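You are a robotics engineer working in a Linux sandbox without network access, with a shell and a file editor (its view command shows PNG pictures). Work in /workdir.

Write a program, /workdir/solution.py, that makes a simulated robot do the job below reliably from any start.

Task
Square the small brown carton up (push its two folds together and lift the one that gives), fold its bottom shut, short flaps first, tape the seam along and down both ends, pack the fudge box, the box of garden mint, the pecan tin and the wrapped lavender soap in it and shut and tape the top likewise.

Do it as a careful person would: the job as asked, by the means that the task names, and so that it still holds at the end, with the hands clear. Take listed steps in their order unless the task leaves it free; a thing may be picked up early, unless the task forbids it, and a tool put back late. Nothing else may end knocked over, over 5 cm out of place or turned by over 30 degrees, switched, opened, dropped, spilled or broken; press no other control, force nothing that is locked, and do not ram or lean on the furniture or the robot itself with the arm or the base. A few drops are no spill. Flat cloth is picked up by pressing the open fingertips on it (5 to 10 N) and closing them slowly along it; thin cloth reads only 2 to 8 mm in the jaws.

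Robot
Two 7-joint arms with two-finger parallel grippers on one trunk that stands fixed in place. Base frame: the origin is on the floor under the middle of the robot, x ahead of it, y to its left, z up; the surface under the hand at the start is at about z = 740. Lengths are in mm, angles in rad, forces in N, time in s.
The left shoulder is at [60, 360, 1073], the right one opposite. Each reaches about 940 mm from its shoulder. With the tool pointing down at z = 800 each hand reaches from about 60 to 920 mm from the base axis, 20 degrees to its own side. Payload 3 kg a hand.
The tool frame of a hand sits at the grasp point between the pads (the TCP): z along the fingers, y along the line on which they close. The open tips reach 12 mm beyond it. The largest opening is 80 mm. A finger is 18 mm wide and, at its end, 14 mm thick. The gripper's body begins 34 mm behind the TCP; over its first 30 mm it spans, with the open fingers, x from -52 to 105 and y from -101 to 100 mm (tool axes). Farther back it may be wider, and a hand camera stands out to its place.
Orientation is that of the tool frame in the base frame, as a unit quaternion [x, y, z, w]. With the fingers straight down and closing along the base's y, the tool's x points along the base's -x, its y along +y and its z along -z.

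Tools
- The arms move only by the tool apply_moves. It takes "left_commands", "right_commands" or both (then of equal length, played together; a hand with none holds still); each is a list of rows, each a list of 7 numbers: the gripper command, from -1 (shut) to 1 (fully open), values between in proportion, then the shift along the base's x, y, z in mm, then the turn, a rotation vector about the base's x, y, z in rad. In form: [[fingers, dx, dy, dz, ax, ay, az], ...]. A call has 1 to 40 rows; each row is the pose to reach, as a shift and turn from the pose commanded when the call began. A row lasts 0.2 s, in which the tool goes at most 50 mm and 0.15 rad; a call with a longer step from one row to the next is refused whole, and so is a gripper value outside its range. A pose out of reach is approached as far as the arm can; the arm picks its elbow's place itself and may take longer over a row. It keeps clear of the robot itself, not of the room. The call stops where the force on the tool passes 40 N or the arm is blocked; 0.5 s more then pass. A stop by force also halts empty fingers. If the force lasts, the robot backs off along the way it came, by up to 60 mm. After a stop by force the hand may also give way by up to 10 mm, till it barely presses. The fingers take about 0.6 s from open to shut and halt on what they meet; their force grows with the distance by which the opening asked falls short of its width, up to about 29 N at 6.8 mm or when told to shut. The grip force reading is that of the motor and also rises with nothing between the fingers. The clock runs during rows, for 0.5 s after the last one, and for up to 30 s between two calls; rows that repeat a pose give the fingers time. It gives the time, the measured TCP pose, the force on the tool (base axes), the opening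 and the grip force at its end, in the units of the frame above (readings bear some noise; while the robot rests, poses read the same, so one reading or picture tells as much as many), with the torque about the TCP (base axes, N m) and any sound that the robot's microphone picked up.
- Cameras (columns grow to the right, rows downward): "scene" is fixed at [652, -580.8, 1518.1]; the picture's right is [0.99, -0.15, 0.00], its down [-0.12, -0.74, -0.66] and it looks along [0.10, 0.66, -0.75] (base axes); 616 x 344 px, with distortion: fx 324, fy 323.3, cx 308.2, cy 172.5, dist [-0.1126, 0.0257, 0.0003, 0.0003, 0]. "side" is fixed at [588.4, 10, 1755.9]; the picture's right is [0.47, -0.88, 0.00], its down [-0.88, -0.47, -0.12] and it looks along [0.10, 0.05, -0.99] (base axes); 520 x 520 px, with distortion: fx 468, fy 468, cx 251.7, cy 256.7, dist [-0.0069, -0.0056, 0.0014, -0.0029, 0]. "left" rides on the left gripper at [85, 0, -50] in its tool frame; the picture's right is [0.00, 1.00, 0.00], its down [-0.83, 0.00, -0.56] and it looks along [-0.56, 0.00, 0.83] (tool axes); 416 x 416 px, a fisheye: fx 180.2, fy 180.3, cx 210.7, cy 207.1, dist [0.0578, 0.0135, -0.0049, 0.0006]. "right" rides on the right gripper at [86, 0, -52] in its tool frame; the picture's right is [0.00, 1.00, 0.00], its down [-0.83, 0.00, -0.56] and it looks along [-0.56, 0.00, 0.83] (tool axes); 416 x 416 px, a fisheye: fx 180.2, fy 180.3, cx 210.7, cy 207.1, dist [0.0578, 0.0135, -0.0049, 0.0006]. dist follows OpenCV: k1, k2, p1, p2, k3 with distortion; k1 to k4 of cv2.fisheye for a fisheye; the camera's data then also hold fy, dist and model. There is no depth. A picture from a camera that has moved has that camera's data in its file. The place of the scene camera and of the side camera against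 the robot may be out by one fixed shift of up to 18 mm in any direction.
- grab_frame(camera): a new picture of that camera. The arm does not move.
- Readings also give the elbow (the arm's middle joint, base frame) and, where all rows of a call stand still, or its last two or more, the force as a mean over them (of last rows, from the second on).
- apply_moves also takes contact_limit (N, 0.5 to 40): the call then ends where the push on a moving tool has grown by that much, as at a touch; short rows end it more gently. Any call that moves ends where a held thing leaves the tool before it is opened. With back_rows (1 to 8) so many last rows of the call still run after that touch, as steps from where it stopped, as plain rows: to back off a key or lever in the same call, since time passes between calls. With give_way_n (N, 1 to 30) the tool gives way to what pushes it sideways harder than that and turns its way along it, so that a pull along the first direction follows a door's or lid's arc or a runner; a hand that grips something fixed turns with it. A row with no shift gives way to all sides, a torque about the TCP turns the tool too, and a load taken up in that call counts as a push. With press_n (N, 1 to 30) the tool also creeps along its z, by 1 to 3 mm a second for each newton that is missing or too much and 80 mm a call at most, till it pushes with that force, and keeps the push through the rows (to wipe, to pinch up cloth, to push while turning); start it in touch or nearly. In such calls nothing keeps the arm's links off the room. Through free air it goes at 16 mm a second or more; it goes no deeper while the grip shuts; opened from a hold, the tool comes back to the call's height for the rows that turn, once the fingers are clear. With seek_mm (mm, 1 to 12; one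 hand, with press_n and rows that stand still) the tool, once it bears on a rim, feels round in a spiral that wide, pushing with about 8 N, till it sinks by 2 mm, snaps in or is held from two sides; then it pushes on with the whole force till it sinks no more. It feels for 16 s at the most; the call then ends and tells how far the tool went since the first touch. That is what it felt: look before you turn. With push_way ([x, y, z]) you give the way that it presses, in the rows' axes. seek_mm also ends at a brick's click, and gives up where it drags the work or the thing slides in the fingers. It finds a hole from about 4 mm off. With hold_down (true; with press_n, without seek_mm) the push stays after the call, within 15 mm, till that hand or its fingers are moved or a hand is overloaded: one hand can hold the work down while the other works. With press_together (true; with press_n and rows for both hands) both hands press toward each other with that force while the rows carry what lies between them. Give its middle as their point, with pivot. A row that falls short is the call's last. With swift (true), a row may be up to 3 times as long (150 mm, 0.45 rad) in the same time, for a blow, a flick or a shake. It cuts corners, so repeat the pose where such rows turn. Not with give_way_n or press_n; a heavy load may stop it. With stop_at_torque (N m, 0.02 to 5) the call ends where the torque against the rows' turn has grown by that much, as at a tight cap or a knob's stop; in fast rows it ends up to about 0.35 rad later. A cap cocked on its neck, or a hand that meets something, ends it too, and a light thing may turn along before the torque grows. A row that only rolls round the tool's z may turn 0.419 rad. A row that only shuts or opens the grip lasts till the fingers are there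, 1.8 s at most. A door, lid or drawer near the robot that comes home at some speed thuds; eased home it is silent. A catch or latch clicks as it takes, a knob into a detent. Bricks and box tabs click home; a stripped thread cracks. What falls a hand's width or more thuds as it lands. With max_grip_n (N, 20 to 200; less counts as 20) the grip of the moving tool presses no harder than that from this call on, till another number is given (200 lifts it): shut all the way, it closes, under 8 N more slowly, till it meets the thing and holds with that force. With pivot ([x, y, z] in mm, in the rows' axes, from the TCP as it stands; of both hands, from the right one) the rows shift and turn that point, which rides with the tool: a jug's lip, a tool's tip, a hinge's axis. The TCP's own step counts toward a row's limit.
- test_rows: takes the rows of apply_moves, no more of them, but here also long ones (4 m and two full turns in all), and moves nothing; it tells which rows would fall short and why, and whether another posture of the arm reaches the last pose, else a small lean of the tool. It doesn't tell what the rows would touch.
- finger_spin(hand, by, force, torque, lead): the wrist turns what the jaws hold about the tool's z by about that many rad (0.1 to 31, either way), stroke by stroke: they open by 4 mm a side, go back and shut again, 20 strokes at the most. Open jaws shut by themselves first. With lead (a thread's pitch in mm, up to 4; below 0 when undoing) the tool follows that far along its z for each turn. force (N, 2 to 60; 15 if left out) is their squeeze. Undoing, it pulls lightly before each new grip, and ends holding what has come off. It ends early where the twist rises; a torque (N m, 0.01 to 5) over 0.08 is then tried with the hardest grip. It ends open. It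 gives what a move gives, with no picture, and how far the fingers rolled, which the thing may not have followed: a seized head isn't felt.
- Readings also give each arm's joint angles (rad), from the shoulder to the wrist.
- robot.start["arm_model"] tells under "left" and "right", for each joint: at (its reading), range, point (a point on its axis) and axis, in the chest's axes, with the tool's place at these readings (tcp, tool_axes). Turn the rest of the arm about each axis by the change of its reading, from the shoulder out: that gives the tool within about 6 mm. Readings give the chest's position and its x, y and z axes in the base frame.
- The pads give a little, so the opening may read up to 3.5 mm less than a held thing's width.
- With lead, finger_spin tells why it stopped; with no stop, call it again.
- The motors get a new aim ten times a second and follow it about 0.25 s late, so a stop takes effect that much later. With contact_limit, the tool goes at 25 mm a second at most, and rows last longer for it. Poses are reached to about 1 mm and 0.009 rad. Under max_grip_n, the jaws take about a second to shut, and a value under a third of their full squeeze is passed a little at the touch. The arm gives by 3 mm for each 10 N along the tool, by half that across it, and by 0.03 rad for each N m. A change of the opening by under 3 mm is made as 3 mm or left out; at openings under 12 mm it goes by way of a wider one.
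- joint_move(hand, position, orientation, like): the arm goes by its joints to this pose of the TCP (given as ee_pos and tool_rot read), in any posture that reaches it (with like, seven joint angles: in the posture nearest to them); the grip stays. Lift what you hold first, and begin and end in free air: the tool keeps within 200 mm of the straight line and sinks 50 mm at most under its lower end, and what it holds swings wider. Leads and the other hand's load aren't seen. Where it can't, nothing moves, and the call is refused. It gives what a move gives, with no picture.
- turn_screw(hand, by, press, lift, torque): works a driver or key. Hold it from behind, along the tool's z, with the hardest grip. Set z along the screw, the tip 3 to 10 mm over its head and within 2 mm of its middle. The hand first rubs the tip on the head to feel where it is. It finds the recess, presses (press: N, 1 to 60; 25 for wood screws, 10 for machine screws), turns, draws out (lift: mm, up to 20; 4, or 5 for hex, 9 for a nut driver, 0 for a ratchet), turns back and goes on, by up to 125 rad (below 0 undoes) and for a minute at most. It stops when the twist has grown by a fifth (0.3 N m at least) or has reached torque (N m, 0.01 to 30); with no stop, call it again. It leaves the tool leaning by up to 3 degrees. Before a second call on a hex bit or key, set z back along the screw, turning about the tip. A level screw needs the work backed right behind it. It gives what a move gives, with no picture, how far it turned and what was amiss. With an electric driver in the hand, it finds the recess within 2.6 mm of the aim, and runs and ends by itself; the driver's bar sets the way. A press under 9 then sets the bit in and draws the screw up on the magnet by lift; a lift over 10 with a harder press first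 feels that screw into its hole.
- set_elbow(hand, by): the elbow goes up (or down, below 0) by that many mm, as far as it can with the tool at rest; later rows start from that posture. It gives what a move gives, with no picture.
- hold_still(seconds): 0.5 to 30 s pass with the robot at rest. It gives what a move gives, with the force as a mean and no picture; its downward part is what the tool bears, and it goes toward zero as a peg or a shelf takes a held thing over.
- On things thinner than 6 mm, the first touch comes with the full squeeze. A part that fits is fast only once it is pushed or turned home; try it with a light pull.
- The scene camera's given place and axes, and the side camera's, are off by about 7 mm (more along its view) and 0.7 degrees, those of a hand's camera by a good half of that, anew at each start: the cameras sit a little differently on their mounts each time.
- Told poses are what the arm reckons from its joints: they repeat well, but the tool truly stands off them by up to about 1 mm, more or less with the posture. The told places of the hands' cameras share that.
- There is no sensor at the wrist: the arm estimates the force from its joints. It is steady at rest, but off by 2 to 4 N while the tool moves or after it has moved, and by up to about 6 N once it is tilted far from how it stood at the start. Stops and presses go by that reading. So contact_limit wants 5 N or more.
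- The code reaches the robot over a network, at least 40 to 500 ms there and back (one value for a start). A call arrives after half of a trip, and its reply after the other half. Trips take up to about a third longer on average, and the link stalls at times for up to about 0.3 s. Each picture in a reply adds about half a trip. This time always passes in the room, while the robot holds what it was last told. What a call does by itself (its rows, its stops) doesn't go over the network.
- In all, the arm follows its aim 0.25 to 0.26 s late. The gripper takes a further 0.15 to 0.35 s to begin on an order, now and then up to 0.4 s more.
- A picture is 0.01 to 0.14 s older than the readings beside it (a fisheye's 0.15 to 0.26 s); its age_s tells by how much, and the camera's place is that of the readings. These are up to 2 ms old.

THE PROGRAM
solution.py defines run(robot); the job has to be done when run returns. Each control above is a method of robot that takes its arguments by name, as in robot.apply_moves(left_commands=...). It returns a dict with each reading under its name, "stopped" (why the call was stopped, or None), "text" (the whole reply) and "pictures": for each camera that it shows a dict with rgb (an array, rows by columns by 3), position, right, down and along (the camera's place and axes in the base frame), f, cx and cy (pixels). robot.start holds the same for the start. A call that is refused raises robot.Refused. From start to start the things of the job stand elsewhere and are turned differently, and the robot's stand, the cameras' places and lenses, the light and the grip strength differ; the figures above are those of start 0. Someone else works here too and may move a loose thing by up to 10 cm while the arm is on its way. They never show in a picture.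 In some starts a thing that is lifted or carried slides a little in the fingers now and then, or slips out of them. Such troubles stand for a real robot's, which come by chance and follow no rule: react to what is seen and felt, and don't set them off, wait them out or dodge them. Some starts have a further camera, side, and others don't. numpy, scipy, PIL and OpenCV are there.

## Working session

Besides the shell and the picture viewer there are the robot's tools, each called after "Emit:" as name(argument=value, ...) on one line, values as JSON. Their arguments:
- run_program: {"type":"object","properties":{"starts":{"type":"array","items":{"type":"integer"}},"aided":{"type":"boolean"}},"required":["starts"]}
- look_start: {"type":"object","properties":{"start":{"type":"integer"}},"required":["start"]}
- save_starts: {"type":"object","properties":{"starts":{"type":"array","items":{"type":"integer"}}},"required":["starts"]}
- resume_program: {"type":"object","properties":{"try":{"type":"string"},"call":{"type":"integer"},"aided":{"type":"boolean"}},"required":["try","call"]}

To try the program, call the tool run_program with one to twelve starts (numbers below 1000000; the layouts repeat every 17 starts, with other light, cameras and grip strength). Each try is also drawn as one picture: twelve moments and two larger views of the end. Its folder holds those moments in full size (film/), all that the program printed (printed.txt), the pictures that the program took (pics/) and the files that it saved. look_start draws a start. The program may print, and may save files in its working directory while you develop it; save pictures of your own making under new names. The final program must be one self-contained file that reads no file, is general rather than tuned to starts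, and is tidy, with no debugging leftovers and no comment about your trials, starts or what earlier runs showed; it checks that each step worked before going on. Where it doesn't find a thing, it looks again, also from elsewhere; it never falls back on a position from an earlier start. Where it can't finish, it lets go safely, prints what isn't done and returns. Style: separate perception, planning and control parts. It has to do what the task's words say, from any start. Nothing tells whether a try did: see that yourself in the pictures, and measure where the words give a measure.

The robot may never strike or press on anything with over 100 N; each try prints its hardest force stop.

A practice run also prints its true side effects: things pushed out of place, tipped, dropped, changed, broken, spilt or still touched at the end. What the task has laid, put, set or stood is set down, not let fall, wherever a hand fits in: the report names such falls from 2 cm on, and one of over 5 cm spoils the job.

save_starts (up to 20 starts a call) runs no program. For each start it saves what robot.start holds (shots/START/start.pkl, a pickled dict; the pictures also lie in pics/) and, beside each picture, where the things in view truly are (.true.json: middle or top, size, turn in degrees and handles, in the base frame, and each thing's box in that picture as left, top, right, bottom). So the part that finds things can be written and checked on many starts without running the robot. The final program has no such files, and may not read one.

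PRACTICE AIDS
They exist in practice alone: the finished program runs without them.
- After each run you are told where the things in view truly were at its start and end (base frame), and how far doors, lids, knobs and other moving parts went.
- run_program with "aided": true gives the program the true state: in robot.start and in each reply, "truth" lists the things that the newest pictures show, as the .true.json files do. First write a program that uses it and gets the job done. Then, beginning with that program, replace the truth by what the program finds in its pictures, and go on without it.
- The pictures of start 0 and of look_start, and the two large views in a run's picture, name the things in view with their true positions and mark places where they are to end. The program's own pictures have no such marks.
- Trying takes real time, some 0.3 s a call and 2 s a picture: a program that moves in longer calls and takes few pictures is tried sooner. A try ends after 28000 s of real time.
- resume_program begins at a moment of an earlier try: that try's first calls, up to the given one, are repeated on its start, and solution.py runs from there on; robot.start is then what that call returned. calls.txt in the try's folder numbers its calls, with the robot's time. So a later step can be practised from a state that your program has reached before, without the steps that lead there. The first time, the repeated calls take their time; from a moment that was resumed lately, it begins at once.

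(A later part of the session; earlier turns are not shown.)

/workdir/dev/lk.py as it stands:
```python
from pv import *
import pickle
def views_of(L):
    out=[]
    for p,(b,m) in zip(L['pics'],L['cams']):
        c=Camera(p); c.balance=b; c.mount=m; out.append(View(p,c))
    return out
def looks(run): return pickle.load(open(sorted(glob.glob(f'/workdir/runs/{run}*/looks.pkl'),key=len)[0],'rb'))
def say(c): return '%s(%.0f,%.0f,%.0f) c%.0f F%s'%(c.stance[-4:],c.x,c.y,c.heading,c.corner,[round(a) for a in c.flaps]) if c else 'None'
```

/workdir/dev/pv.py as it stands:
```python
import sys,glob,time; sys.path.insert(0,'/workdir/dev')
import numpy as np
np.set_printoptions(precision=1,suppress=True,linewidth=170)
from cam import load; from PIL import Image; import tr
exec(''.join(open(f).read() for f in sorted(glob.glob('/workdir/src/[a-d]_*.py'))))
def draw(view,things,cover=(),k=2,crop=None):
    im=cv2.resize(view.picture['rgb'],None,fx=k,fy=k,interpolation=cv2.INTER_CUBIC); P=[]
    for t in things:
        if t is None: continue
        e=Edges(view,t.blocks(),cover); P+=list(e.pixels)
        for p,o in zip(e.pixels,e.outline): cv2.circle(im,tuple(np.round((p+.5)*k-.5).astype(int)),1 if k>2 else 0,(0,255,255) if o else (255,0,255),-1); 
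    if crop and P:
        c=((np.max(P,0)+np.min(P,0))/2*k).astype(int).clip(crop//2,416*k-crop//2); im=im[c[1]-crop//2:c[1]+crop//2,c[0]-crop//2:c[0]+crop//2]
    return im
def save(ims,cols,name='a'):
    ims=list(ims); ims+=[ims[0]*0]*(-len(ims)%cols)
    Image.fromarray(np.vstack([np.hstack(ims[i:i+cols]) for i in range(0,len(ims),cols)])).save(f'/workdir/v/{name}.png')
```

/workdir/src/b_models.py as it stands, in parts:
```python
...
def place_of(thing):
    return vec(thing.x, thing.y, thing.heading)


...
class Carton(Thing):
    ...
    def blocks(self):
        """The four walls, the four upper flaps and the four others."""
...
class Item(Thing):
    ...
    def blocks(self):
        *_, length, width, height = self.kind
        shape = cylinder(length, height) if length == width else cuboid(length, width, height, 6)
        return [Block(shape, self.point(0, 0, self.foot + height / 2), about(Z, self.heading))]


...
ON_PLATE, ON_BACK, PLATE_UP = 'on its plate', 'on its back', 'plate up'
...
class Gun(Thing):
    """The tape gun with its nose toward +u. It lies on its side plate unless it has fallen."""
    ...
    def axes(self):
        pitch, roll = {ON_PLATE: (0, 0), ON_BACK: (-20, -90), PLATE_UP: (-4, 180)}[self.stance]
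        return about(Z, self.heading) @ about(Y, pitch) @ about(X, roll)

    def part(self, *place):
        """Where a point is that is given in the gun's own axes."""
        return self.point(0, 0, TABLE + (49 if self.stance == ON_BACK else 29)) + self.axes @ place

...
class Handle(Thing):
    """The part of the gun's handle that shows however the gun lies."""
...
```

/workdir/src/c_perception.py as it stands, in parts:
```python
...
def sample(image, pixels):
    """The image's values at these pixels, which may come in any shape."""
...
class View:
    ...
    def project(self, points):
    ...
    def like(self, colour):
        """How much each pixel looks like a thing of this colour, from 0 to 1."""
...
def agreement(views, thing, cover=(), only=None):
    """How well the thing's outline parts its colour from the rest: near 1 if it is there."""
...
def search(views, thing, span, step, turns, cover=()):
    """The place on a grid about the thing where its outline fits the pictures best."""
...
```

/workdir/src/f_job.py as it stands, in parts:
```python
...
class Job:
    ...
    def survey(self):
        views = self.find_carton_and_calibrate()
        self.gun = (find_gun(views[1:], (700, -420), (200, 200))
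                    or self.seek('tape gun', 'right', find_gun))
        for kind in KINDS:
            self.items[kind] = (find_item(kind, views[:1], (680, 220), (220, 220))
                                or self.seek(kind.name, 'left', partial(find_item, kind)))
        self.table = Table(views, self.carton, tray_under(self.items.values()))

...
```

Emit:
run_program(starts=[52,56,63,54], aided=true)

```text
start 52: the program ran to its end; ended at 365 s after 182 calls; force stops 1, the hardest at 40 N; side effects: none; picture: runs/102_start52/film.png
truly, at the start (base frame, mm): small brown carton middle [771.0, -168.0, 742.0], turned -99.0 degrees; fudge box middle [731.0, 179.0, 760.0], turned -87.0 degrees; small brown carton inside top [727.0, -161.0, 818.0], turned -99.0 degrees; box of garden mint middle [831.0, 184.0, 764.0], turned -87.0 degrees; pecan tin middle [736.0, 82.0, 763.0], turned -87.0 degrees; wrapped lavender soap middle [831.0, 87.0, 757.0], turned -87.0 degrees; lid middle [750.0, 510.0, 1010.0], turned 90.0 degrees; water bottle middle [750.0, 510.0, 906.0], turned 90.0 degrees; fish oil capsule middle [470.0, 513.0, 810.0], turned 2.0 degrees; wooden gift tray middle [783.0, 137.0, 745.0], turned -87.0 degrees; pill dish middle [470.0, 530.0, 810.0], turned 0.0 degrees; fish oil capsule middle [470.0, 533.0, 810.0], turned 2.0 degrees; small brown carton back bottom flap middle [660.0, -302.0, 751.0], turned to 0.0 degrees (shut 90.0, open 0.0); fish oil capsule middle [470.0, 553.0, 810.0], turned 2.0 degrees; small brown carton front bottom flap middle [683.0, -154.0, 742.0], turned to 0.0 degrees (shut 90.0, open 0.0); small brown carton left bottom flap middle [692.0, -125.0, 748.0], turned to 0.0 degrees (shut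 90.0, open 0.0)
truly, at the end (base frame, mm): small brown carton middle [652.0, -244.0, 866.0], turned -20.0 degrees; fudge box middle [731.0, 179.0, 760.0], turned -87.0 degrees; small brown carton inside top [678.0, -172.0, 911.0], turned -20.0 degrees; box of garden mint middle [831.0, 184.0, 764.0], turned -87.0 degrees; pecan tin middle [736.0, 82.0, 763.0], turned -87.0 degrees; wrapped lavender soap middle [831.0, 87.0, 757.0], turned -87.0 degrees; small brown carton front bottom flap middle [662.0, -216.0, 940.0], turned to 53.0 degrees (shut 90.0, open 0.0); small brown carton left bottom flap middle [616.0, -151.0, 913.0], turned to 90.6 degrees (shut 90.0, open 0.0); small brown carton back bottom flap middle [701.0, -131.0, 940.0], turned to 53.3 degrees (shut 90.0, open 0.0); small brown carton left wall middle [581.0, -136.0, 866.0], turned to 87.4 degrees (shut 90.0, open 0.0); small brown carton right bottom flap middle [747.0, -196.0, 913.0], turned to 90.5 degrees (shut 90.0, open 0.0); lid middle [750.0, 510.0, 1010.0], turned 90.0 degrees; small brown carton back wall middle [711.0, -103.0, 866.0], turned to 92.6 degrees (shut 90.0, open 0.0); small brown carton left top flap middle [581.0, -136.0, 782.0], turned to 0.0 degrees (shut 90.0, open 0.0); water bottle middle [750.0, 510.0, 906.0], turned 90.0 degrees; small brown carton front top flap middle [652.0, -243.0, 778.0], turned to 1.5 degrees (shut 90.0, open 0.0)
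truly, parts that move: small brown carton back bottom flap turns from 90 (shut) to 0 (open) degrees: 0 at the start, -1.5 to 90.3 on the way, 53.3 at the end; small brown carton front bottom flap turns from 90 (shut) to 0 (open) degrees: 0 at the start, -1.5 to 89.9 on the way, 53 at the end; small brown carton left bottom flap turns from 90 (shut) to 0 (open) degrees: 0 at the start, 0 to 150 on the way, 90.6 at the end; small brown carton back wall turns from 90 (shut) to 0 (open) degrees: 178 at the start, 45 to 178 on the way, 92.6 at the end; small brown carton left wall turns from 90 (shut) to 0 (open) degrees: 2 at the start, 2 to 135 on the way, 87.4 at the end; small brown carton back top flap turns from 90 (shut) to 0 (open) degrees: 0 at the start, 0 to 2.2 on the way, 0.4 at the end; small brown carton left top flap turns from 90 (shut) to 0 (open) degrees: 0 at the start, 0 to 0 on the way, 0 at the end; small brown carton front top flap turns from 90 (shut) to 0 (open) degrees: 0 at the start, 0 to 1.5 on the way, 1.5 at the end

start 56: the program ran to its end; ended at 696 s after 334 calls; force stops 0; side effects: none; picture: runs/102_start56/film.png
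truly, at the start (base frame, mm): small brown carton middle [612.0, -3.0, 742.0], turned -59.0 degrees; fudge box middle [712.0, 317.0, 760.0], turned 138.0 degrees; small brown carton inside top [573.0, -26.0, 818.0], turned -59.0 degrees; box of garden mint middle [644.0, 243.0, 764.0], turned 138.0 degrees; pecan tin middle [640.0, 382.0, 763.0], turned 138.0 degrees; wrapped lavender soap middle [576.0, 312.0, 757.0], turned 138.0 degrees; small brown carton front bottom flap middle [535.0, -48.0, 742.0], turned to 0.0 degrees (shut 90.0, open 0.0); small brown carton back bottom flap middle [612.0, -177.0, 751.0], turned to 0.0 degrees (shut 90.0, open 0.0); small brown carton left bottom flap middle [523.0, -20.0, 748.0], turned to 0.0 degrees (shut 90.0, open 0.0); small brown carton right bottom flap middle [631.0, -201.0, 744.0], turned to -0.0 degrees (shut 90.0, open 0.0); lid middle [650.0, 660.0, 1010.0], turned 90.0 degrees; small brown carton back wall middle [688.0, -131.0, 751.0], turned to 178.0 degrees (shut 90.0, open 0.0); small brown carton left wall middle [596.0, 23.0, 748.0], turned to 2.0 degrees (shut 90.0, open 0.0); small brown carton right wall middle [704.0, -158.0, 744.0], turned to 2.0 degrees (shut 90.0, open 0.0); wooden gift tray middle [645.0, 310.0, 745.0], turned 138.0 degrees; water bottle middle [650.0, 660.0, 906.0], turned 90.0 degrees
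truly, at the end (base frame, mm): small brown carton middle [597.0, -152.0, 866.0], turned -20.0 degrees; fudge box middle [712.0, 317.0, 760.0], turned 138.0 degrees; small brown carton inside top [623.0, -79.0, 911.0], turned -20.0 degrees; box of garden mint middle [644.0, 243.0, 764.0], turned 138.0 degrees; pecan tin middle [640.0, 382.0, 763.0], turned 138.0 degrees; wrapped lavender soap middle [576.0, 312.0, 757.0], turned 138.0 degrees; small brown carton back bottom flap middle [645.0, -38.0, 940.0], turned to 53.3 degrees (shut 90.0, open 0.0); small brown carton left bottom flap middle [561.0, -58.0, 913.0], turned to 91.0 degrees (shut 90.0, open 0.0); small brown carton front bottom flap middle [607.0, -123.0, 940.0], turned to 53.3 degrees (shut 90.0, open 0.0); small brown carton back wall middle [656.0, -10.0, 866.0], turned to 92.6 degrees (shut 90.0, open 0.0); small brown carton left wall middle [526.0, -44.0, 866.0], turned to 87.4 degrees (shut 90.0, open 0.0); small brown carton right bottom flap middle [691.0, -103.0, 913.0], turned to 90.8 degrees (shut 90.0, open 0.0); small brown carton right wall middle [727.0, -117.0, 866.0], turned to 87.4 degrees (shut 90.0, open 0.0); small brown carton left top flap middle [526.0, -44.0, 782.0], turned to 0.0 degrees (shut 90.0, open 0.0); small brown carton back top flap middle [655.0, -10.0, 778.0], turned to 0.7 degrees (shut 90.0, open 0.0); blue tape gun middle [700.0, -353.0, 769.0], turned 6.0 degrees
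truly, parts that move: small brown carton front bottom flap turns from 90 (shut) to 0 (open) degrees: 0 at the start, -5.4 to 90.3 on the way, 53.3 at the end; small brown carton back bottom flap turns from 90 (shut) to 0 (open) degrees: 0 at the start, -5.8 to 90.3 on the way, 53.3 at the end; small brown carton left bottom flap turns from 90 (shut) to 0 (open) degrees: 0 at the start, 0 to 150.5 on the way, 91 at the end; small brown carton right bottom flap turns from 90 (shut) to 0 (open) degrees: -0 at the start, -0 to 150 on the way, 90.8 at the end; small brown carton back wall turns from 90 (shut) to 0 (open) degrees: 178 at the start, 45 to 178 on the way, 92.6 at the end; small brown carton left wall turns from 90 (shut) to 0 (open) degrees: 2 at the start, 2 to 135 on the way, 87.4 at the end; small brown carton right wall turns from 90 (shut) to 0 (open) degrees: 2 at the start, 2 to 135 on the way, 87.4 at the end; small brown carton left top flap turns from 90 (shut) to 0 (open) degrees: 0 at the start, 0 to 0 on the way, 0 at the end

start 63: the program ran to its end; ended at 582 s after 274 calls; force stops 0; side effects: none; picture: runs/102_start63/film.png
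truly, at the start (base frame, mm): small brown carton middle [733.0, -117.0, 742.0], turned -74.0 degrees; fudge box middle [725.0, 216.0, 760.0], turned -117.0 degrees; small brown carton inside top [690.0, -130.0, 818.0], turned -74.0 degrees; box of garden mint middle [814.0, 170.0, 764.0], turned -117.0 degrees; pecan tin middle [681.0, 130.0, 763.0], turned -117.0 degrees; wrapped lavender soap middle [765.0, 86.0, 757.0], turned -117.0 degrees; small brown carton front bottom flap middle [647.0, -142.0, 742.0], turned to 0.0 degrees (shut 90.0, open 0.0); small brown carton left bottom flap middle [643.0, -112.0, 748.0], turned to 0.0 degrees (shut 90.0, open 0.0); small brown carton back bottom flap middle [688.0, -286.0, 751.0], turned to 0.0 degrees (shut 90.0, open 0.0); lid middle [800.0, 510.0, 1010.0], turned 90.0 degrees; small brown carton left wall middle [725.0, -88.0, 748.0], turned to 2.0 degrees (shut 90.0, open 0.0); small brown carton back wall middle [774.0, -262.0, 751.0], turned to 178.0 degrees (shut 90.0, open 0.0); wooden gift tray middle [749.0, 153.0, 745.0], turned -117.0 degrees; fish oil capsule middle [520.0, 513.0, 810.0], turned 2.0 degrees; water bottle middle [800.0, 510.0, 906.0], turned 90.0 degrees; small brown carton left top flap middle [806.0, -65.0, 748.0], turned to 0.0 degrees (shut 90.0, open 0.0)
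truly, at the end (base frame, mm): small brown carton middle [669.0, -223.0, 866.0], turned -20.0 degrees; fudge box middle [725.0, 216.0, 760.0], turned -117.0 degrees; small brown carton inside top [695.0, -151.0, 911.0], turned -20.0 degrees; box of garden mint middle [814.0, 170.0, 764.0], turned -117.0 degrees; pecan tin middle [681.0, 130.0, 763.0], turned -117.0 degrees; wrapped lavender soap middle [765.0, 86.0, 757.0], turned -117.0 degrees; small brown carton front bottom flap middle [680.0, -194.0, 940.0], turned to 53.2 degrees (shut 90.0, open 0.0); small brown carton right bottom flap middle [764.0, -174.0, 913.0], turned to 90.0 degrees (shut 90.0, open 0.0); blue tape gun middle [867.0, -529.0, 789.0], turned 159.0 degrees; small brown carton left bottom flap middle [633.0, -130.0, 913.0], turned to 90.8 degrees (shut 90.0, open 0.0); small brown carton back bottom flap middle [717.0, -110.0, 940.0], turned to 53.3 degrees (shut 90.0, open 0.0); small brown carton front top flap middle [670.0, -222.0, 778.0], turned to 1.0 degrees (shut 90.0, open 0.0); lid middle [800.0, 510.0, 1010.0], turned 90.0 degrees; small brown carton left wall middle [598.0, -116.0, 866.0], turned to 87.4 degrees (shut 90.0, open 0.0); small brown carton back wall middle [727.0, -81.0, 866.0], turned to 92.6 degrees (shut 90.0, open 0.0)
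truly, parts that move: small brown carton front bottom flap turns from 90 (shut) to 0 (open) degrees: 0 at the start, -1.5 to 90.2 on the way, 53.2 at the end; small brown carton left bottom flap turns from 90 (shut) to 0 (open) degrees: 0 at the start, 0 to 149.5 on the way, 90.8 at the end; small brown carton back bottom flap turns from 90 (shut) to 0 (open) degrees: 0 at the start, -1.4 to 90.3 on the way, 53.3 at the end; small brown carton left wall turns from 90 (shut) to 0 (open) degrees: 2 at the start, 2 to 135 on the way, 87.4 at the end; small brown carton back wall turns from 90 (shut) to 0 (open) degrees: 178 at the start, 45 to 178 on the way, 92.6 at the end; small brown carton left top flap turns from 90 (shut) to 0 (open) degrees: 0 at the start, 0 to 0 on the way, 0 at the end; small brown carton front top flap turns from 90 (shut) to 0 (open) degrees: 0 at the start, -0.1 to 1.4 on the way, 1 at the end; small brown carton back top flap turns from 90 (shut) to 0 (open) degrees: 0 at the start, 0 to 1.1 on the way, 0.5 at the end

start 54: the program ran to its end; ended at 830 s after 378 calls; force stops 1, the hardest at 40 N; side effects: none; picture: runs/102_start54/film.png
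truly, at the start (base frame, mm): small brown carton middle [635.0, -11.0, 742.0], turned -65.0 degrees; fudge box middle [609.0, 297.0, 760.0], turned -78.0 degrees; small brown carton inside top [595.0, -30.0, 818.0], turned -65.0 degrees; box of garden mint middle [706.0, 318.0, 764.0], turned -78.0 degrees; pecan tin middle [629.0, 202.0, 763.0], turned -78.0 degrees; wrapped lavender soap middle [722.0, 222.0, 757.0], turned -78.0 degrees; small brown carton back bottom flap middle [619.0, -184.0, 751.0], turned to 0.0 degrees (shut 90.0, open 0.0); small brown carton back wall middle [699.0, -146.0, 751.0], turned to 178.0 degrees (shut 90.0, open 0.0); small brown carton back top flap middle [780.0, -108.0, 751.0], turned to 0.0 degrees (shut 90.0, open 0.0); blue tape gun middle [706.0, -380.0, 769.0], turned 8.0 degrees; small brown carton front bottom flap middle [555.0, -49.0, 742.0], turned to 0.0 degrees (shut 90.0, open 0.0); small brown carton left bottom flap middle [545.0, -20.0, 748.0], turned to 0.0 degrees (shut 90.0, open 0.0); lid middle [700.0, 610.0, 1010.0], turned 90.0 degrees; small brown carton left wall middle [622.0, 16.0, 748.0], turned to 2.0 degrees (shut 90.0, open 0.0); fish oil capsule middle [420.0, 613.0, 810.0], turned 2.0 degrees; small brown carton front top flap middle [715.0, 27.0, 742.0], turned to 0.0 degrees (shut 90.0, open 0.0)
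truly, at the end (base frame, mm): small brown carton middle [599.0, -183.0, 866.0], turned -20.0 degrees; fudge box middle [609.0, 297.0, 760.0], turned -78.0 degrees; small brown carton inside top [625.0, -110.0, 911.0], turned -20.0 degrees; box of garden mint middle [706.0, 318.0, 764.0], turned -78.0 degrees; pecan tin middle [629.0, 202.0, 763.0], turned -78.0 degrees; wrapped lavender soap middle [722.0, 222.0, 757.0], turned -78.0 degrees; small brown carton back bottom flap middle [647.0, -69.0, 940.0], turned to 53.3 degrees (shut 90.0, open 0.0); small brown carton left bottom flap middle [563.0, -89.0, 913.0], turned to 90.6 degrees (shut 90.0, open 0.0); small brown carton front bottom flap middle [609.0, -154.0, 940.0], turned to 53.3 degrees (shut 90.0, open 0.0); small brown carton back wall middle [657.0, -40.0, 866.0], turned to 92.6 degrees (shut 90.0, open 0.0); small brown carton left wall middle [528.0, -75.0, 866.0], turned to 87.4 degrees (shut 90.0, open 0.0); small brown carton right bottom flap middle [693.0, -133.0, 912.0], turned to 91.2 degrees (shut 90.0, open 0.0); small brown carton left top flap middle [528.0, -75.0, 782.0], turned to 0.0 degrees (shut 90.0, open 0.0); small brown carton back top flap middle [657.0, -41.0, 778.0], turned to 1.1 degrees (shut 90.0, open 0.0); small brown carton front top flap middle [599.0, -182.0, 778.0], turned to 0.9 degrees (shut 90.0, open 0.0); blue tape gun middle [706.0, -380.0, 769.0], turned 9.0 degrees
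truly, parts that move: small brown carton back bottom flap turns from 90 (shut) to 0 (open) degrees: 0 at the start, -4.9 to 90.3 on the way, 53.3 at the end; small brown carton back wall turns from 90 (shut) to 0 (open) degrees: 178 at the start, 45 to 178 on the way, 92.6 at the end; small brown carton back top flap turns from 90 (shut) to 0 (open) degrees: 0 at the start, -0.1 to 1.1 on the way, 1.1 at the end; small brown carton front bottom flap turns from 90 (shut) to 0 (open) degrees: 0 at the start, -5.3 to 90.3 on the way, 53.3 at the end; small brown carton left bottom flap turns from 90 (shut) to 0 (open) degrees: 0 at the start, 0 to 149.6 on the way, 90.6 at the end; small brown carton left wall turns from 90 (shut) to 0 (open) degrees: 2 at the start, 2 to 135 on the way, 87.4 at the end; small brown carton front top flap turns from 90 (shut) to 0 (open) degrees: 0 at the start, 0 to 1.8 on the way, 0.9 at the end; small brown carton left top flap turns from 90 (shut) to 0 (open) degrees: 0 at the start, 0 to 0 on the way, 0 at the end
```

```bash
cd /workdir; for d in runs/102_*; do echo "== $d"; grep -E 'DROP|shift|RECOV|anew|FAIL|Error|== end' $d/printed.txt | cut -c1-110; if grep -q FAIL $d/printed.txt; then grep -E '^  gun' $d/printed.txt | tail -2 | cut -c1-130; fi; done
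```

```text
== runs/102_start52
DROP 0 in 5 8 #95 at [ 796.7 -451.7 1009.6] w 29.3
   shift on its plate [ 762.6 -613.6   -7.8] beyond 292
  RECOVERED; carton moved [ 1.4 -0.5  0.4]
DROP 1 in 6 8 #146 at [ 814.8 -423.8 1013.5] w 0.0
   shift on its back [ 798.4 -394.9 -160.6] beyond 118
FAILED the tape gun is not to be seen
  gun #177 None err None ([813.0, -502.0, 789.0], [676.0, 903.0], 90)
  gun #179 None err None ([813.0, -502.0, 789.0], [676.0, 903.0], 90)
== runs/102_start54
DROP 0 in 7 8 #97 at [ 780.8 -320.5 1022. ] w 0.0
   shift on its back [ 719.8 -310.3 -180.1] beyond 93
   shift on its back [ 714.2 -415.6 -172.6] beyond 199
   shift on its plate [ 733.4 -512.8  -25.6] beyond 261
  RECOVERED; carton moved [-0.4 -0.2 -0.2]
DROP 1 in 4 8 #180 at [ 735.2 -355.9  996.3] w 16.5
   shift on its back [ 655.1 -408.1    9.4] beyond 175
   shift on its plate [ 729.2 -505.   -23.3] beyond 252
  RECOVERED; carton moved [ 0.2 -0.5  0.1]
DROP 2 in 5 8 #249 at [ 750.2 -344.8 1004.9] w 0.0
   shift on its back [ 688.7 -333.3 -177.9] beyond 126
   shift plate up [ 671.7 -386.5 -163.5] beyond 182
   shift on its plate [ 712.  -419.9    8.8] beyond 159
  RECOVERED; carton moved [-0.1  0.1 -0.1]
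DROP 3 in 4 8 #325 at [ 735.4 -356.2  996.3] w 0.0
   shift plate up [ 634.  -405.7  155.1] beyond 186
    #347 shift_gun:1948 F[-2  1  0][-2  1 -2] w79.8,0.0 stopped in row 19 (right hand): the held thing left th
Starting the step anew: stopped in row 19 (right hand): the held thing left the tool; the commanded pose is no
   shift on its plate [ 703.6 -449.9   23.2] beyond 184
  RECOVERED; carton moved [0.3 0.1 0. ]
== end #378 t829
== runs/102_start56
DROP 0 in 5 8 #107 at [ 748.3 -312.5 1004.9] w 0.0
   shift on its plate [ 688.5 -228.2  169.5] beyond 59
   shift on its plate [ 663.  -395.9  169.3] beyond 225
  RECOVERED; carton moved [ 0.4 -0.4 -0.5]
DROP 1 in 5 8 #164 at [ 745.9 -312.4 1004.9] w 0.0
   shift plate up [ 697.5 -444.9 -183.5] beyond 245
   shift on its plate [ 698.7 -386.3    5.6] beyond 164
  RECOVERED; carton moved [-0.5  1.4  0.2]
DROP 2 in 4 8 #224 at [ 731.8 -322.8  996.3] w 16.0
   shift on its back [ 664.1 -369.2    5.8] beyond 169
   shift on its plate [ 715.3 -487.6  -24.6] beyond 274
  RECOVERED; carton moved [ 1.  -0.9 -0.4]
DROP 3 in 5 8 #291 at [ 747.4 -312.2 1004.9] w 0.0
   shift on its plate [ 695.9 -222.2 -176.1] beyond 59
   shift on its plate [ 665.7 -405.2 -172.7] beyond 243
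  RECOVERED; carton moved [-0.5  1.  -0.1]
== end #334 t696
== runs/102_start63
DROP 0 in 7 8 #109 at [ 851.5 -370.7 1022. ] w 0.0
   shift on its back [ 806.2 -357.2 -179.5] beyond 94
   shift on its back [ 788.3 -476.9 -185.7] beyond 209
   shift on its back [ 793.5 -484.1 -193.8] beyond 208
   shift on its back [ 803.5 -490.7  162.6] beyond 209
   shift on its back [ 802.9 -496.2  159.9] beyond 212
   shift on its back [ 807.1 -502.6  157.7] beyond 216
   shift on its back [ 823.7 -514.2  156.2] beyond 220
   shift on its back [ 837.7 -520.3  155.6] beyond 220
   shift on its back [ 848.7 -520.7  154.2] beyond 216
FAILED the tape gun does not get back to its place
  gun #260 (845,-543,-193) a0.49 err [ -5.2 -18.8   9.9] ('', [676.0, 903.0], 90)
  gun #265 (849,-521,154) a0.42 err [-1.3  3.3 -2.8] ('', [676.0, 903.0], 90)
```

```bash
cd /workdir/dev; cat > t.py <<'E'
from lk import *
ims=[]
for run,ns in (('102_start52',(173,175,177)),('099_start64',(207,209,211))):
  L=[l for l in looks(run) if l.get('what')=='find_gun']
  for l in L[-4:-1]:
    v=views_of(l); t=l['T']['blue tape gun']; g=Gun(t['centre'][0],t['centre'][1],t['yaw'],ON_BACK)
    g=max((g,replace(g,heading=g.heading+180)),key=lambda g:agreement(v,g,only=[1]))
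    inside = g.blocks()[0].shape.points * 0.7 @ g.axes.T + g.blocks()[0].centre
    print(l['n'],len(v),t['yaw'],[round(float(agreement(v,g,only=[p])),2) for p in (0,1)],np.mean([sample(w.like('orange') * w.free, w.project(inside)) for w in v]))
    h=search(v,Handle(700,-400,0),(300,300),8,range(-90,90,10)); print('  handle',place_of(h), g.part(-107,-17.5,0))
    ims.append(draw(v[0],[g],crop=380))
save(ims,3)
E
python t.py
```

```text
173 2 -157.0 [0.33, 0.79] 0.5603618
  handle [ 916. -440.   70.] [ 911.1 -460.4  768.8]
175 1 -157.0 [0.11, 0.53] 0.05063657
  handle [ 884. -472.   40.] [ 911.1 -460.4  768.8]
177 1 -157.0 [0.2, 0.89] 0.108649835
  handle [ 900. -472.   40.] [ 911.1 -460.4  768.8]
207 2 -92.0 [-0.13, 0.01] 0.05406646
  handle [ 924. -360.  -80.] [ 799.3 -289.5  768.8]
209 1 -92.0 [0.24, 0.04] 0.17237103
  handle [ 404. -640.  -70.] [806.7 -76.5 768.8]
211 1 -92.0 [0.32, 0.38] 0.2513891
  handle [ 820. -104.  -90.] [806.7 -76.5 768.8]
```

View /workdir/v/a.png

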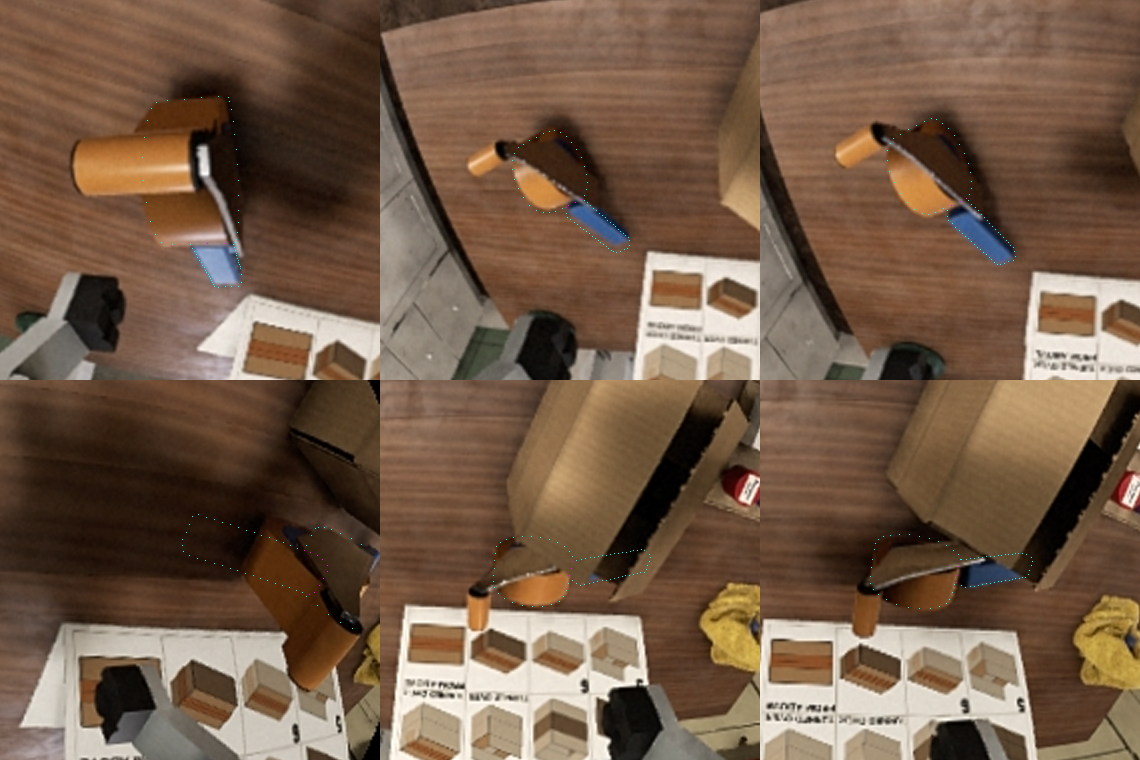

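```bash
cd /workdir; wc -l src/*; cat dev/mk.py; cat src/a_base.py src/b_models.py
```

```text
  111 src/a_base.py
  264 src/b_models.py
  418 src/c_perception.py
  524 src/d_planning.py
  165 src/e_control.py
  604 src/f_job.py
 2086 total
"""mk.py [last=N] [truth=1] [from=RUN:CALL] [loud=N] [extra=file] | final"""
import sys,glob,pickle,base64
a=dict(x.split('=') for x in sys.argv[1:] if '=' in x)
src=''.join(open(f).read() for f in sorted(glob.glob('/workdir/src/[a-z]_*.py')))
if 'final' not in sys.argv:
    state=None; first=0; call=0
    if 'from' in a:
        r,call=a['from'].split(':'); S=pickle.load(open(glob.glob(f'/workdir/runs/{r}*/states.pkl')[0],'rb')); call=int(call); first,s=S[call]; state=base64.b64encode(pickle.dumps(s)).decode()
    src+="\nUSE_TRUTH=%s; FIRST=%s; LAST=%s; LOUD=%s; CALL0=%d\nSTATE=%r\n"%(a.get('truth',0),a.get('first',first),a.get('last',99),a.get('loud',22),call,state)+open('/workdir/dev/hook.py').read()
    if 'extra' in a: src+=open(a['extra']).read()
compile(src,'s','exec'); open('/workdir/solution.py','w').write(src)
"""Makes up a flat carton, tapes its bottom, packs four things in it and tapes its top.

The parts, in order: geometry, the model of the carton, perception, planning, control, the job.
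Lengths are in mm and angles in degrees, in the base frame unless a comment says otherwise.
"""
import math
from contextlib import contextmanager, suppress
from dataclasses import dataclass, replace
from functools import lru_cache, partial
from typing import NamedTuple

import cv2
import numpy as np
from scipy.spatial.transform import Rotation

HANDS = ('left', 'right')
SIDE = {'left': 1, 'right': -1}
TABLE = 740.0


class Trouble(Exception):
    """A step did not come out as it should."""


class OutOfReach(Trouble):
    """An arm could not follow its way."""


# ======================================================================================
# Geometry
# ======================================================================================

def vec(*values):
    return np.array(values, float)


X, Y, Z = np.eye(3)


def unit(v):
    return v / np.linalg.norm(v)


def cross(a, b):
    return vec(a[1] * b[2] - a[2] * b[1], a[2] * b[0] - a[0] * b[2], a[0] * b[1] - a[1] * b[0])


def sin(angle):
    return math.sin(math.radians(angle))


def cos(angle):
    return math.cos(math.radians(angle))


def wrap(angle, period=360.0):
    return (angle + period / 2) % period - period / 2


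def level(heading):
    """The level unit vector with this heading."""
    return vec(cos(heading), sin(heading), 0)


def heading_of(v):
    return math.degrees(math.atan2(v[1], v[0]))


def about(axis, angle):
    return Rotation.from_rotvec(unit(axis) * math.radians(angle)).as_matrix()


def at_height(p, z):
    return vec(p[0], p[1], z)


def grid_of(*axes):
    """Every combination of the values, one to a row."""
    return np.stack(np.meshgrid(*axes), -1).reshape(-1, len(axes)).astype(float)


def tool_axes(fingers, closing):
    """The tool's rotation from the way its fingers point and the line on which they close."""
    z = unit(fingers)
    y = unit(closing - z * (closing @ z))
    return np.column_stack([cross(y, z), y, z])


def downward(camera_way, lean=0.0):
    """A hand that points down, camera toward camera_way, wrist leaning to the camera's side."""
    fingers = -Z * cos(lean) - camera_way * sin(lean)
    return tool_axes(fingers, cross(camera_way, Z))


DOWN = downward(-X)


class Pose(NamedTuple):
    """Where a hand is: its TCP, its rotation and the opening of its jaws."""
    p: np.ndarray
    R: np.ndarray
    grip: float

    def shifted(self, by):
        return self._replace(p=self.p + by)

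    def at_height(self, z):
        return self._replace(p=at_height(self.p, z))

    def opened(self, grip):
        return self._replace(grip=grip)


# ======================================================================================
# Models of the things
# ======================================================================================

class Prism:
    """A convex outline drawn out along z, with points along its edges."""

    def __init__(self, outline, half_height, spacing):
        corners = np.column_stack([outline, np.zeros(len(outline))])
        sides = np.roll(corners, -1, 0) - corners
        outward = np.array([unit(np.cross(side, Z)) for side in sides])
        self.normals = np.vstack([outward, Z, -Z])
        self.offsets = np.r_[(outward * corners).sum(1), half_height, half_height]
        samples = []
        for k, (corner, side) in enumerate(zip(corners, sides)):
            low, high = corner - Z * half_height, corner + Z * half_height
            for start, run, other in ((high, side, Z), (low, side, -Z),
                                      (low, high - low, outward[k - 1])):
                count = round(np.linalg.norm(run) / spacing)
                samples += [(start + run * (i + 0.5) / count, unit(run), outward[k], other)
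                            for i in range(count)]
        self.points, self.tangents, self.faces_a, self.faces_b = np.array(samples).swapaxes(0, 1)


@lru_cache(None)
def cuboid(length, width, height, spacing):
    corners = np.array([(1, -1), (1, 1), (-1, 1), (-1, -1)]) * (length / 2, width / 2)
    return Prism(corners, height / 2, spacing)


@lru_cache(None)
def cylinder(diameter, height):
    corners = [level(angle)[:2] * diameter / 2 for angle in range(0, 360, 15)]
    return Prism(corners, height / 2, diameter / 8)


class Block(NamedTuple):
    """A prism in its place."""
    shape: Prism
    centre: np.ndarray
    axes: np.ndarray

    def entry(self, eye, rays):
        """How far along each ray, as a share of it, the block is met."""
        normals = self.shape.normals @ self.axes.T
        room = self.shape.offsets - normals @ (eye - self.centre)
        rate = rays @ normals.T
        share = room / np.where(np.abs(rate) < 1e-9, 1e-9, rate)
        near = np.where(rate <= -1e-9, share, 0).max(1)
        far = np.where(rate > -1e-9, share, np.inf).min(1)
        return np.where(near < far, near, np.inf)


@dataclass(frozen=True)
class Thing:
    """Something that rests on the table, with the heading of its long axis."""
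    x: float
    y: float
    heading: float

    @property
    def u(self):
        return level(self.heading)

    @property
    def v(self):
        return level(self.heading + 90)

    def point(self, u, v, z):
        return vec(self.x, self.y, z) + self.u * u + self.v * v

    def beyond(self, points, length, width):
        """How far the points lie outside a rectangle about the thing, seen from above."""
        offsets = points - self.point(0, 0, 0)
        return np.maximum(np.abs(offsets @ self.u) - length / 2, np.abs(offsets @ self.v) - width / 2)

    def moved(self, x, y, heading):
        return replace(self, x=x, y=y, heading=heading)

    def facing(self, heading, period=180):
        """The same thing, told from the end that is nearer to this heading."""
        return replace(self, heading=heading + wrap(self.heading - heading, period))


def place_of(thing):
    return vec(thing.x, thing.y, thing.heading)


def distance(a, b):
    return math.hypot(a.x - b.x, a.y - b.y)


def is_at(thing, goal):
    x, y, heading = place_of(thing) - place_of(goal)
    return abs(x) < 20 and abs(y) < 25 and abs(wrap(heading)) < 8


CARD = 3.5
LENGTH, WIDTH, FLAP = 210.0, 150.0, 75.0
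LONG_HEIGHT, SHORT_HEIGHT = 101.0, 94.0
FLAT_LENGTH, FLAT_WIDTH = LENGTH + WIDTH, LONG_HEIGHT + 2 * FLAP
SLOT = 3.5
FAR_END, NEAR_END, LEFT_SIDE, RIGHT_SIDE = range(4)
SHORT_FLAPS, LONG_FLAPS = (FAR_END, NEAR_END), (LEFT_SIDE, RIGHT_SIDE)
LYING, ON_FLAPS, ON_END, UPRIGHT = 'lying', 'on its flaps', 'on its end', 'upright'


@dataclass(frozen=True)
class Carton(Thing):
    """The carton: a tube of four walls with a flap at either end of each.

    corner is the angle between its walls. flaps are the angles, positive inward, of the flaps
    that are up, at +u, -u, +v and -v; on its end, of those that point toward -u.
    """
    stance: str = LYING
    corner: float = 2.0
    flaps: tuple = (0.0, 0.0, 0.0, 0.0)
    other_flaps: tuple = (0.0, 0.0, 0.0, 0.0)
    colour = 'card'

    @property
    def centre(self):
        height = {LYING: CARD + WIDTH / 2 * sin(self.corner), ON_FLAPS: LONG_HEIGHT / 2 + FLAP,
                  ON_END: LENGTH / 2 + CARD, UPRIGHT: (LONG_HEIGHT + CARD) / 2}[self.stance]
        return vec(self.x, self.y, TABLE + height)

    @property
    def top(self):
        """The middle of the upper face when the flaps are shut."""
        return self.centre + Z * (LONG_HEIGHT + CARD) / 2

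    def facing(self, heading):
        if abs(wrap(self.heading - heading)) <= 90:
            return self
        a, b, c, d = self.flaps
        e, f, g, h = self.other_flaps
        return replace(super().facing(heading), flaps=(b, a, d, c), other_flaps=(f, e, h, g))

    def with_flaps(self, which, angle):
        return replace(self, flaps=tuple(angle if k in which else old
                                         for k, old in enumerate(self.flaps)))

    def walls(self):
        """For each wall its middle, its outward normal, the tube's axis, its length and height."""
        along, across, axis = {LYING: (self.u, Z, -self.v), ON_END: (Z, self.v, -self.u)}.get(
            self.stance, (self.u, self.v, Z))
        slant = along * cos(self.corner) + across * sin(self.corner)
        normal = along * sin(self.corner) - across * cos(self.corner)
        centre = self.centre
        short = [(centre + s * (along * LENGTH + normal * CARD) / 2, s * normal, axis,
                  WIDTH, SHORT_HEIGHT) for s in (1, -1)]
        long = [(centre + s * (slant * WIDTH + across * CARD) / 2, s * across, axis,
                 LENGTH, LONG_HEIGHT) for s in (1, -1)]
        return short + long

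    def hinge(self, flap):
        """The middle of an upper flap's hinge, and the way inward from it."""
        middle, normal, axis, _, height = self.walls()[flap]
        return middle + axis * height / 2, -normal

    def blocks(self):
        """The four walls, the four upper flaps and the four others."""
        walls = self.walls()
        blocks = []
        for middle, normal, axis, length, height in walls:
            axes = np.column_stack([cross(axis, normal), axis, normal])
            blocks.append(Block(cuboid(length, height, CARD, 10), middle, axes))
        for end, angles in ((1, self.flaps), (-1, self.other_flaps)):
            for (middle, normal, axis, length, height), angle in zip(walls, angles):
                out = end * axis * cos(angle) - normal * sin(angle)
                side = cross(axis, normal)
                blocks.append(Block(cuboid(length - 2 * SLOT, FLAP, CARD, 10),
                                    middle + (end * axis * height + out * FLAP) / 2,
                                    np.column_stack([side, out, cross(side, out)])))
        return blocks


class Kind(NamedTuple):
    """One of the things to pack: its looks, how well a picture has to agree with it, its size."""
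    name: str
    colour: str
    agreement: float
    length: float
    width: float
    height: float


FUDGE = Kind('fudge box', 'white', 0.62, 78, 50, 32)
MINT = Kind('box of garden mint', 'green', 0.45, 72, 48, 40)
TIN = Kind('pecan tin', 'red', 0.38, 55, 55, 38)
SOAP = Kind('wrapped lavender soap', 'purple', 0.45, 71, 48, 22)
KINDS = (FUDGE, MINT, TIN, SOAP)
TRAY_SIDE, TRAY_FLOOR = 212.0, TABLE + 4


@dataclass(frozen=True)
class Item(Thing):
    kind: Kind = FUDGE
    foot: float = TRAY_FLOOR

    @property
    def colour(self):
        return self.kind.colour

    def blocks(self):
        *_, length, width, height = self.kind
        shape = cylinder(length, height) if length == width else cuboid(length, width, height, 6)
        return [Block(shape, self.point(0, 0, self.foot + height / 2), about(Z, self.heading))]


def tray_under(items):
    """The tray, which looks like the table, from the things that stand in rows on it."""
    x, y, _ = np.mean([place_of(item) for item in items], 0)
    return Thing(x, y, next(item.heading for item in items if item.kind is not TIN))


ON_PLATE, ON_BACK, PLATE_UP = 'on its plate', 'on its back', 'plate up'


@dataclass(frozen=True)
class Gun(Thing):
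    """The tape gun with its nose toward +u. It lies on its side plate unless it has fallen."""
    stance: str = ON_PLATE

    @property
    def colour(self):
        return 'blue or orange' if self.stance == ON_BACK else 'blue'

    @property
    def handle_width(self):
        return 31 if self.stance == ON_BACK else 22

    @property
    def axes(self):
        pitch, roll = {ON_PLATE: (0, 0), ON_BACK: (-20, -90), PLATE_UP: (-4, 180)}[self.stance]
        return about(Z, self.heading) @ about(Y, pitch) @ about(X, roll)

    def part(self, *place):
        """Where a point is that is given in the gun's own axes."""
        return self.point(0, 0, TABLE + (49 if self.stance == ON_BACK else 29)) + self.axes @ place

    def blocks(self):
        """What shows of the roll or of its blue core, and of the handle."""
        handle = (cuboid(134, 20, 30, 8), (-87, -17.5, 0))
        parts = {ON_PLATE: [(cylinder(75, 2), (37.5, 9, 24)), handle],
                 ON_BACK: [(cylinder(107, 50), (37.5, 9, 0)), handle],
                 PLATE_UP: [(cuboid(50, 20, 2, 8), (35, 33, -24)),
                            (cuboid(94, 20, 30, 8), (-107, -17.5, 0))]}[self.stance]
        return [Block(shape, self.part(*place), self.axes) for shape, place in parts]


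class Handle(Thing):
    """The part of the gun's handle that shows however the gun lies."""
    colour = 'blue'

    def blocks(self):
        return [Block(cuboid(94, 20, 30, 8), self.point(0, 0, TABLE + 27), about(Z, self.heading))]

    def gun(self, stance, turn):
        gun = Gun(0, 0, self.heading + turn, stance)
        x, y, _ = self.point(0, 0, 0) - gun.part(-107, -17.5, 0)
        return gun.moved(x, y, wrap(gun.heading))
```

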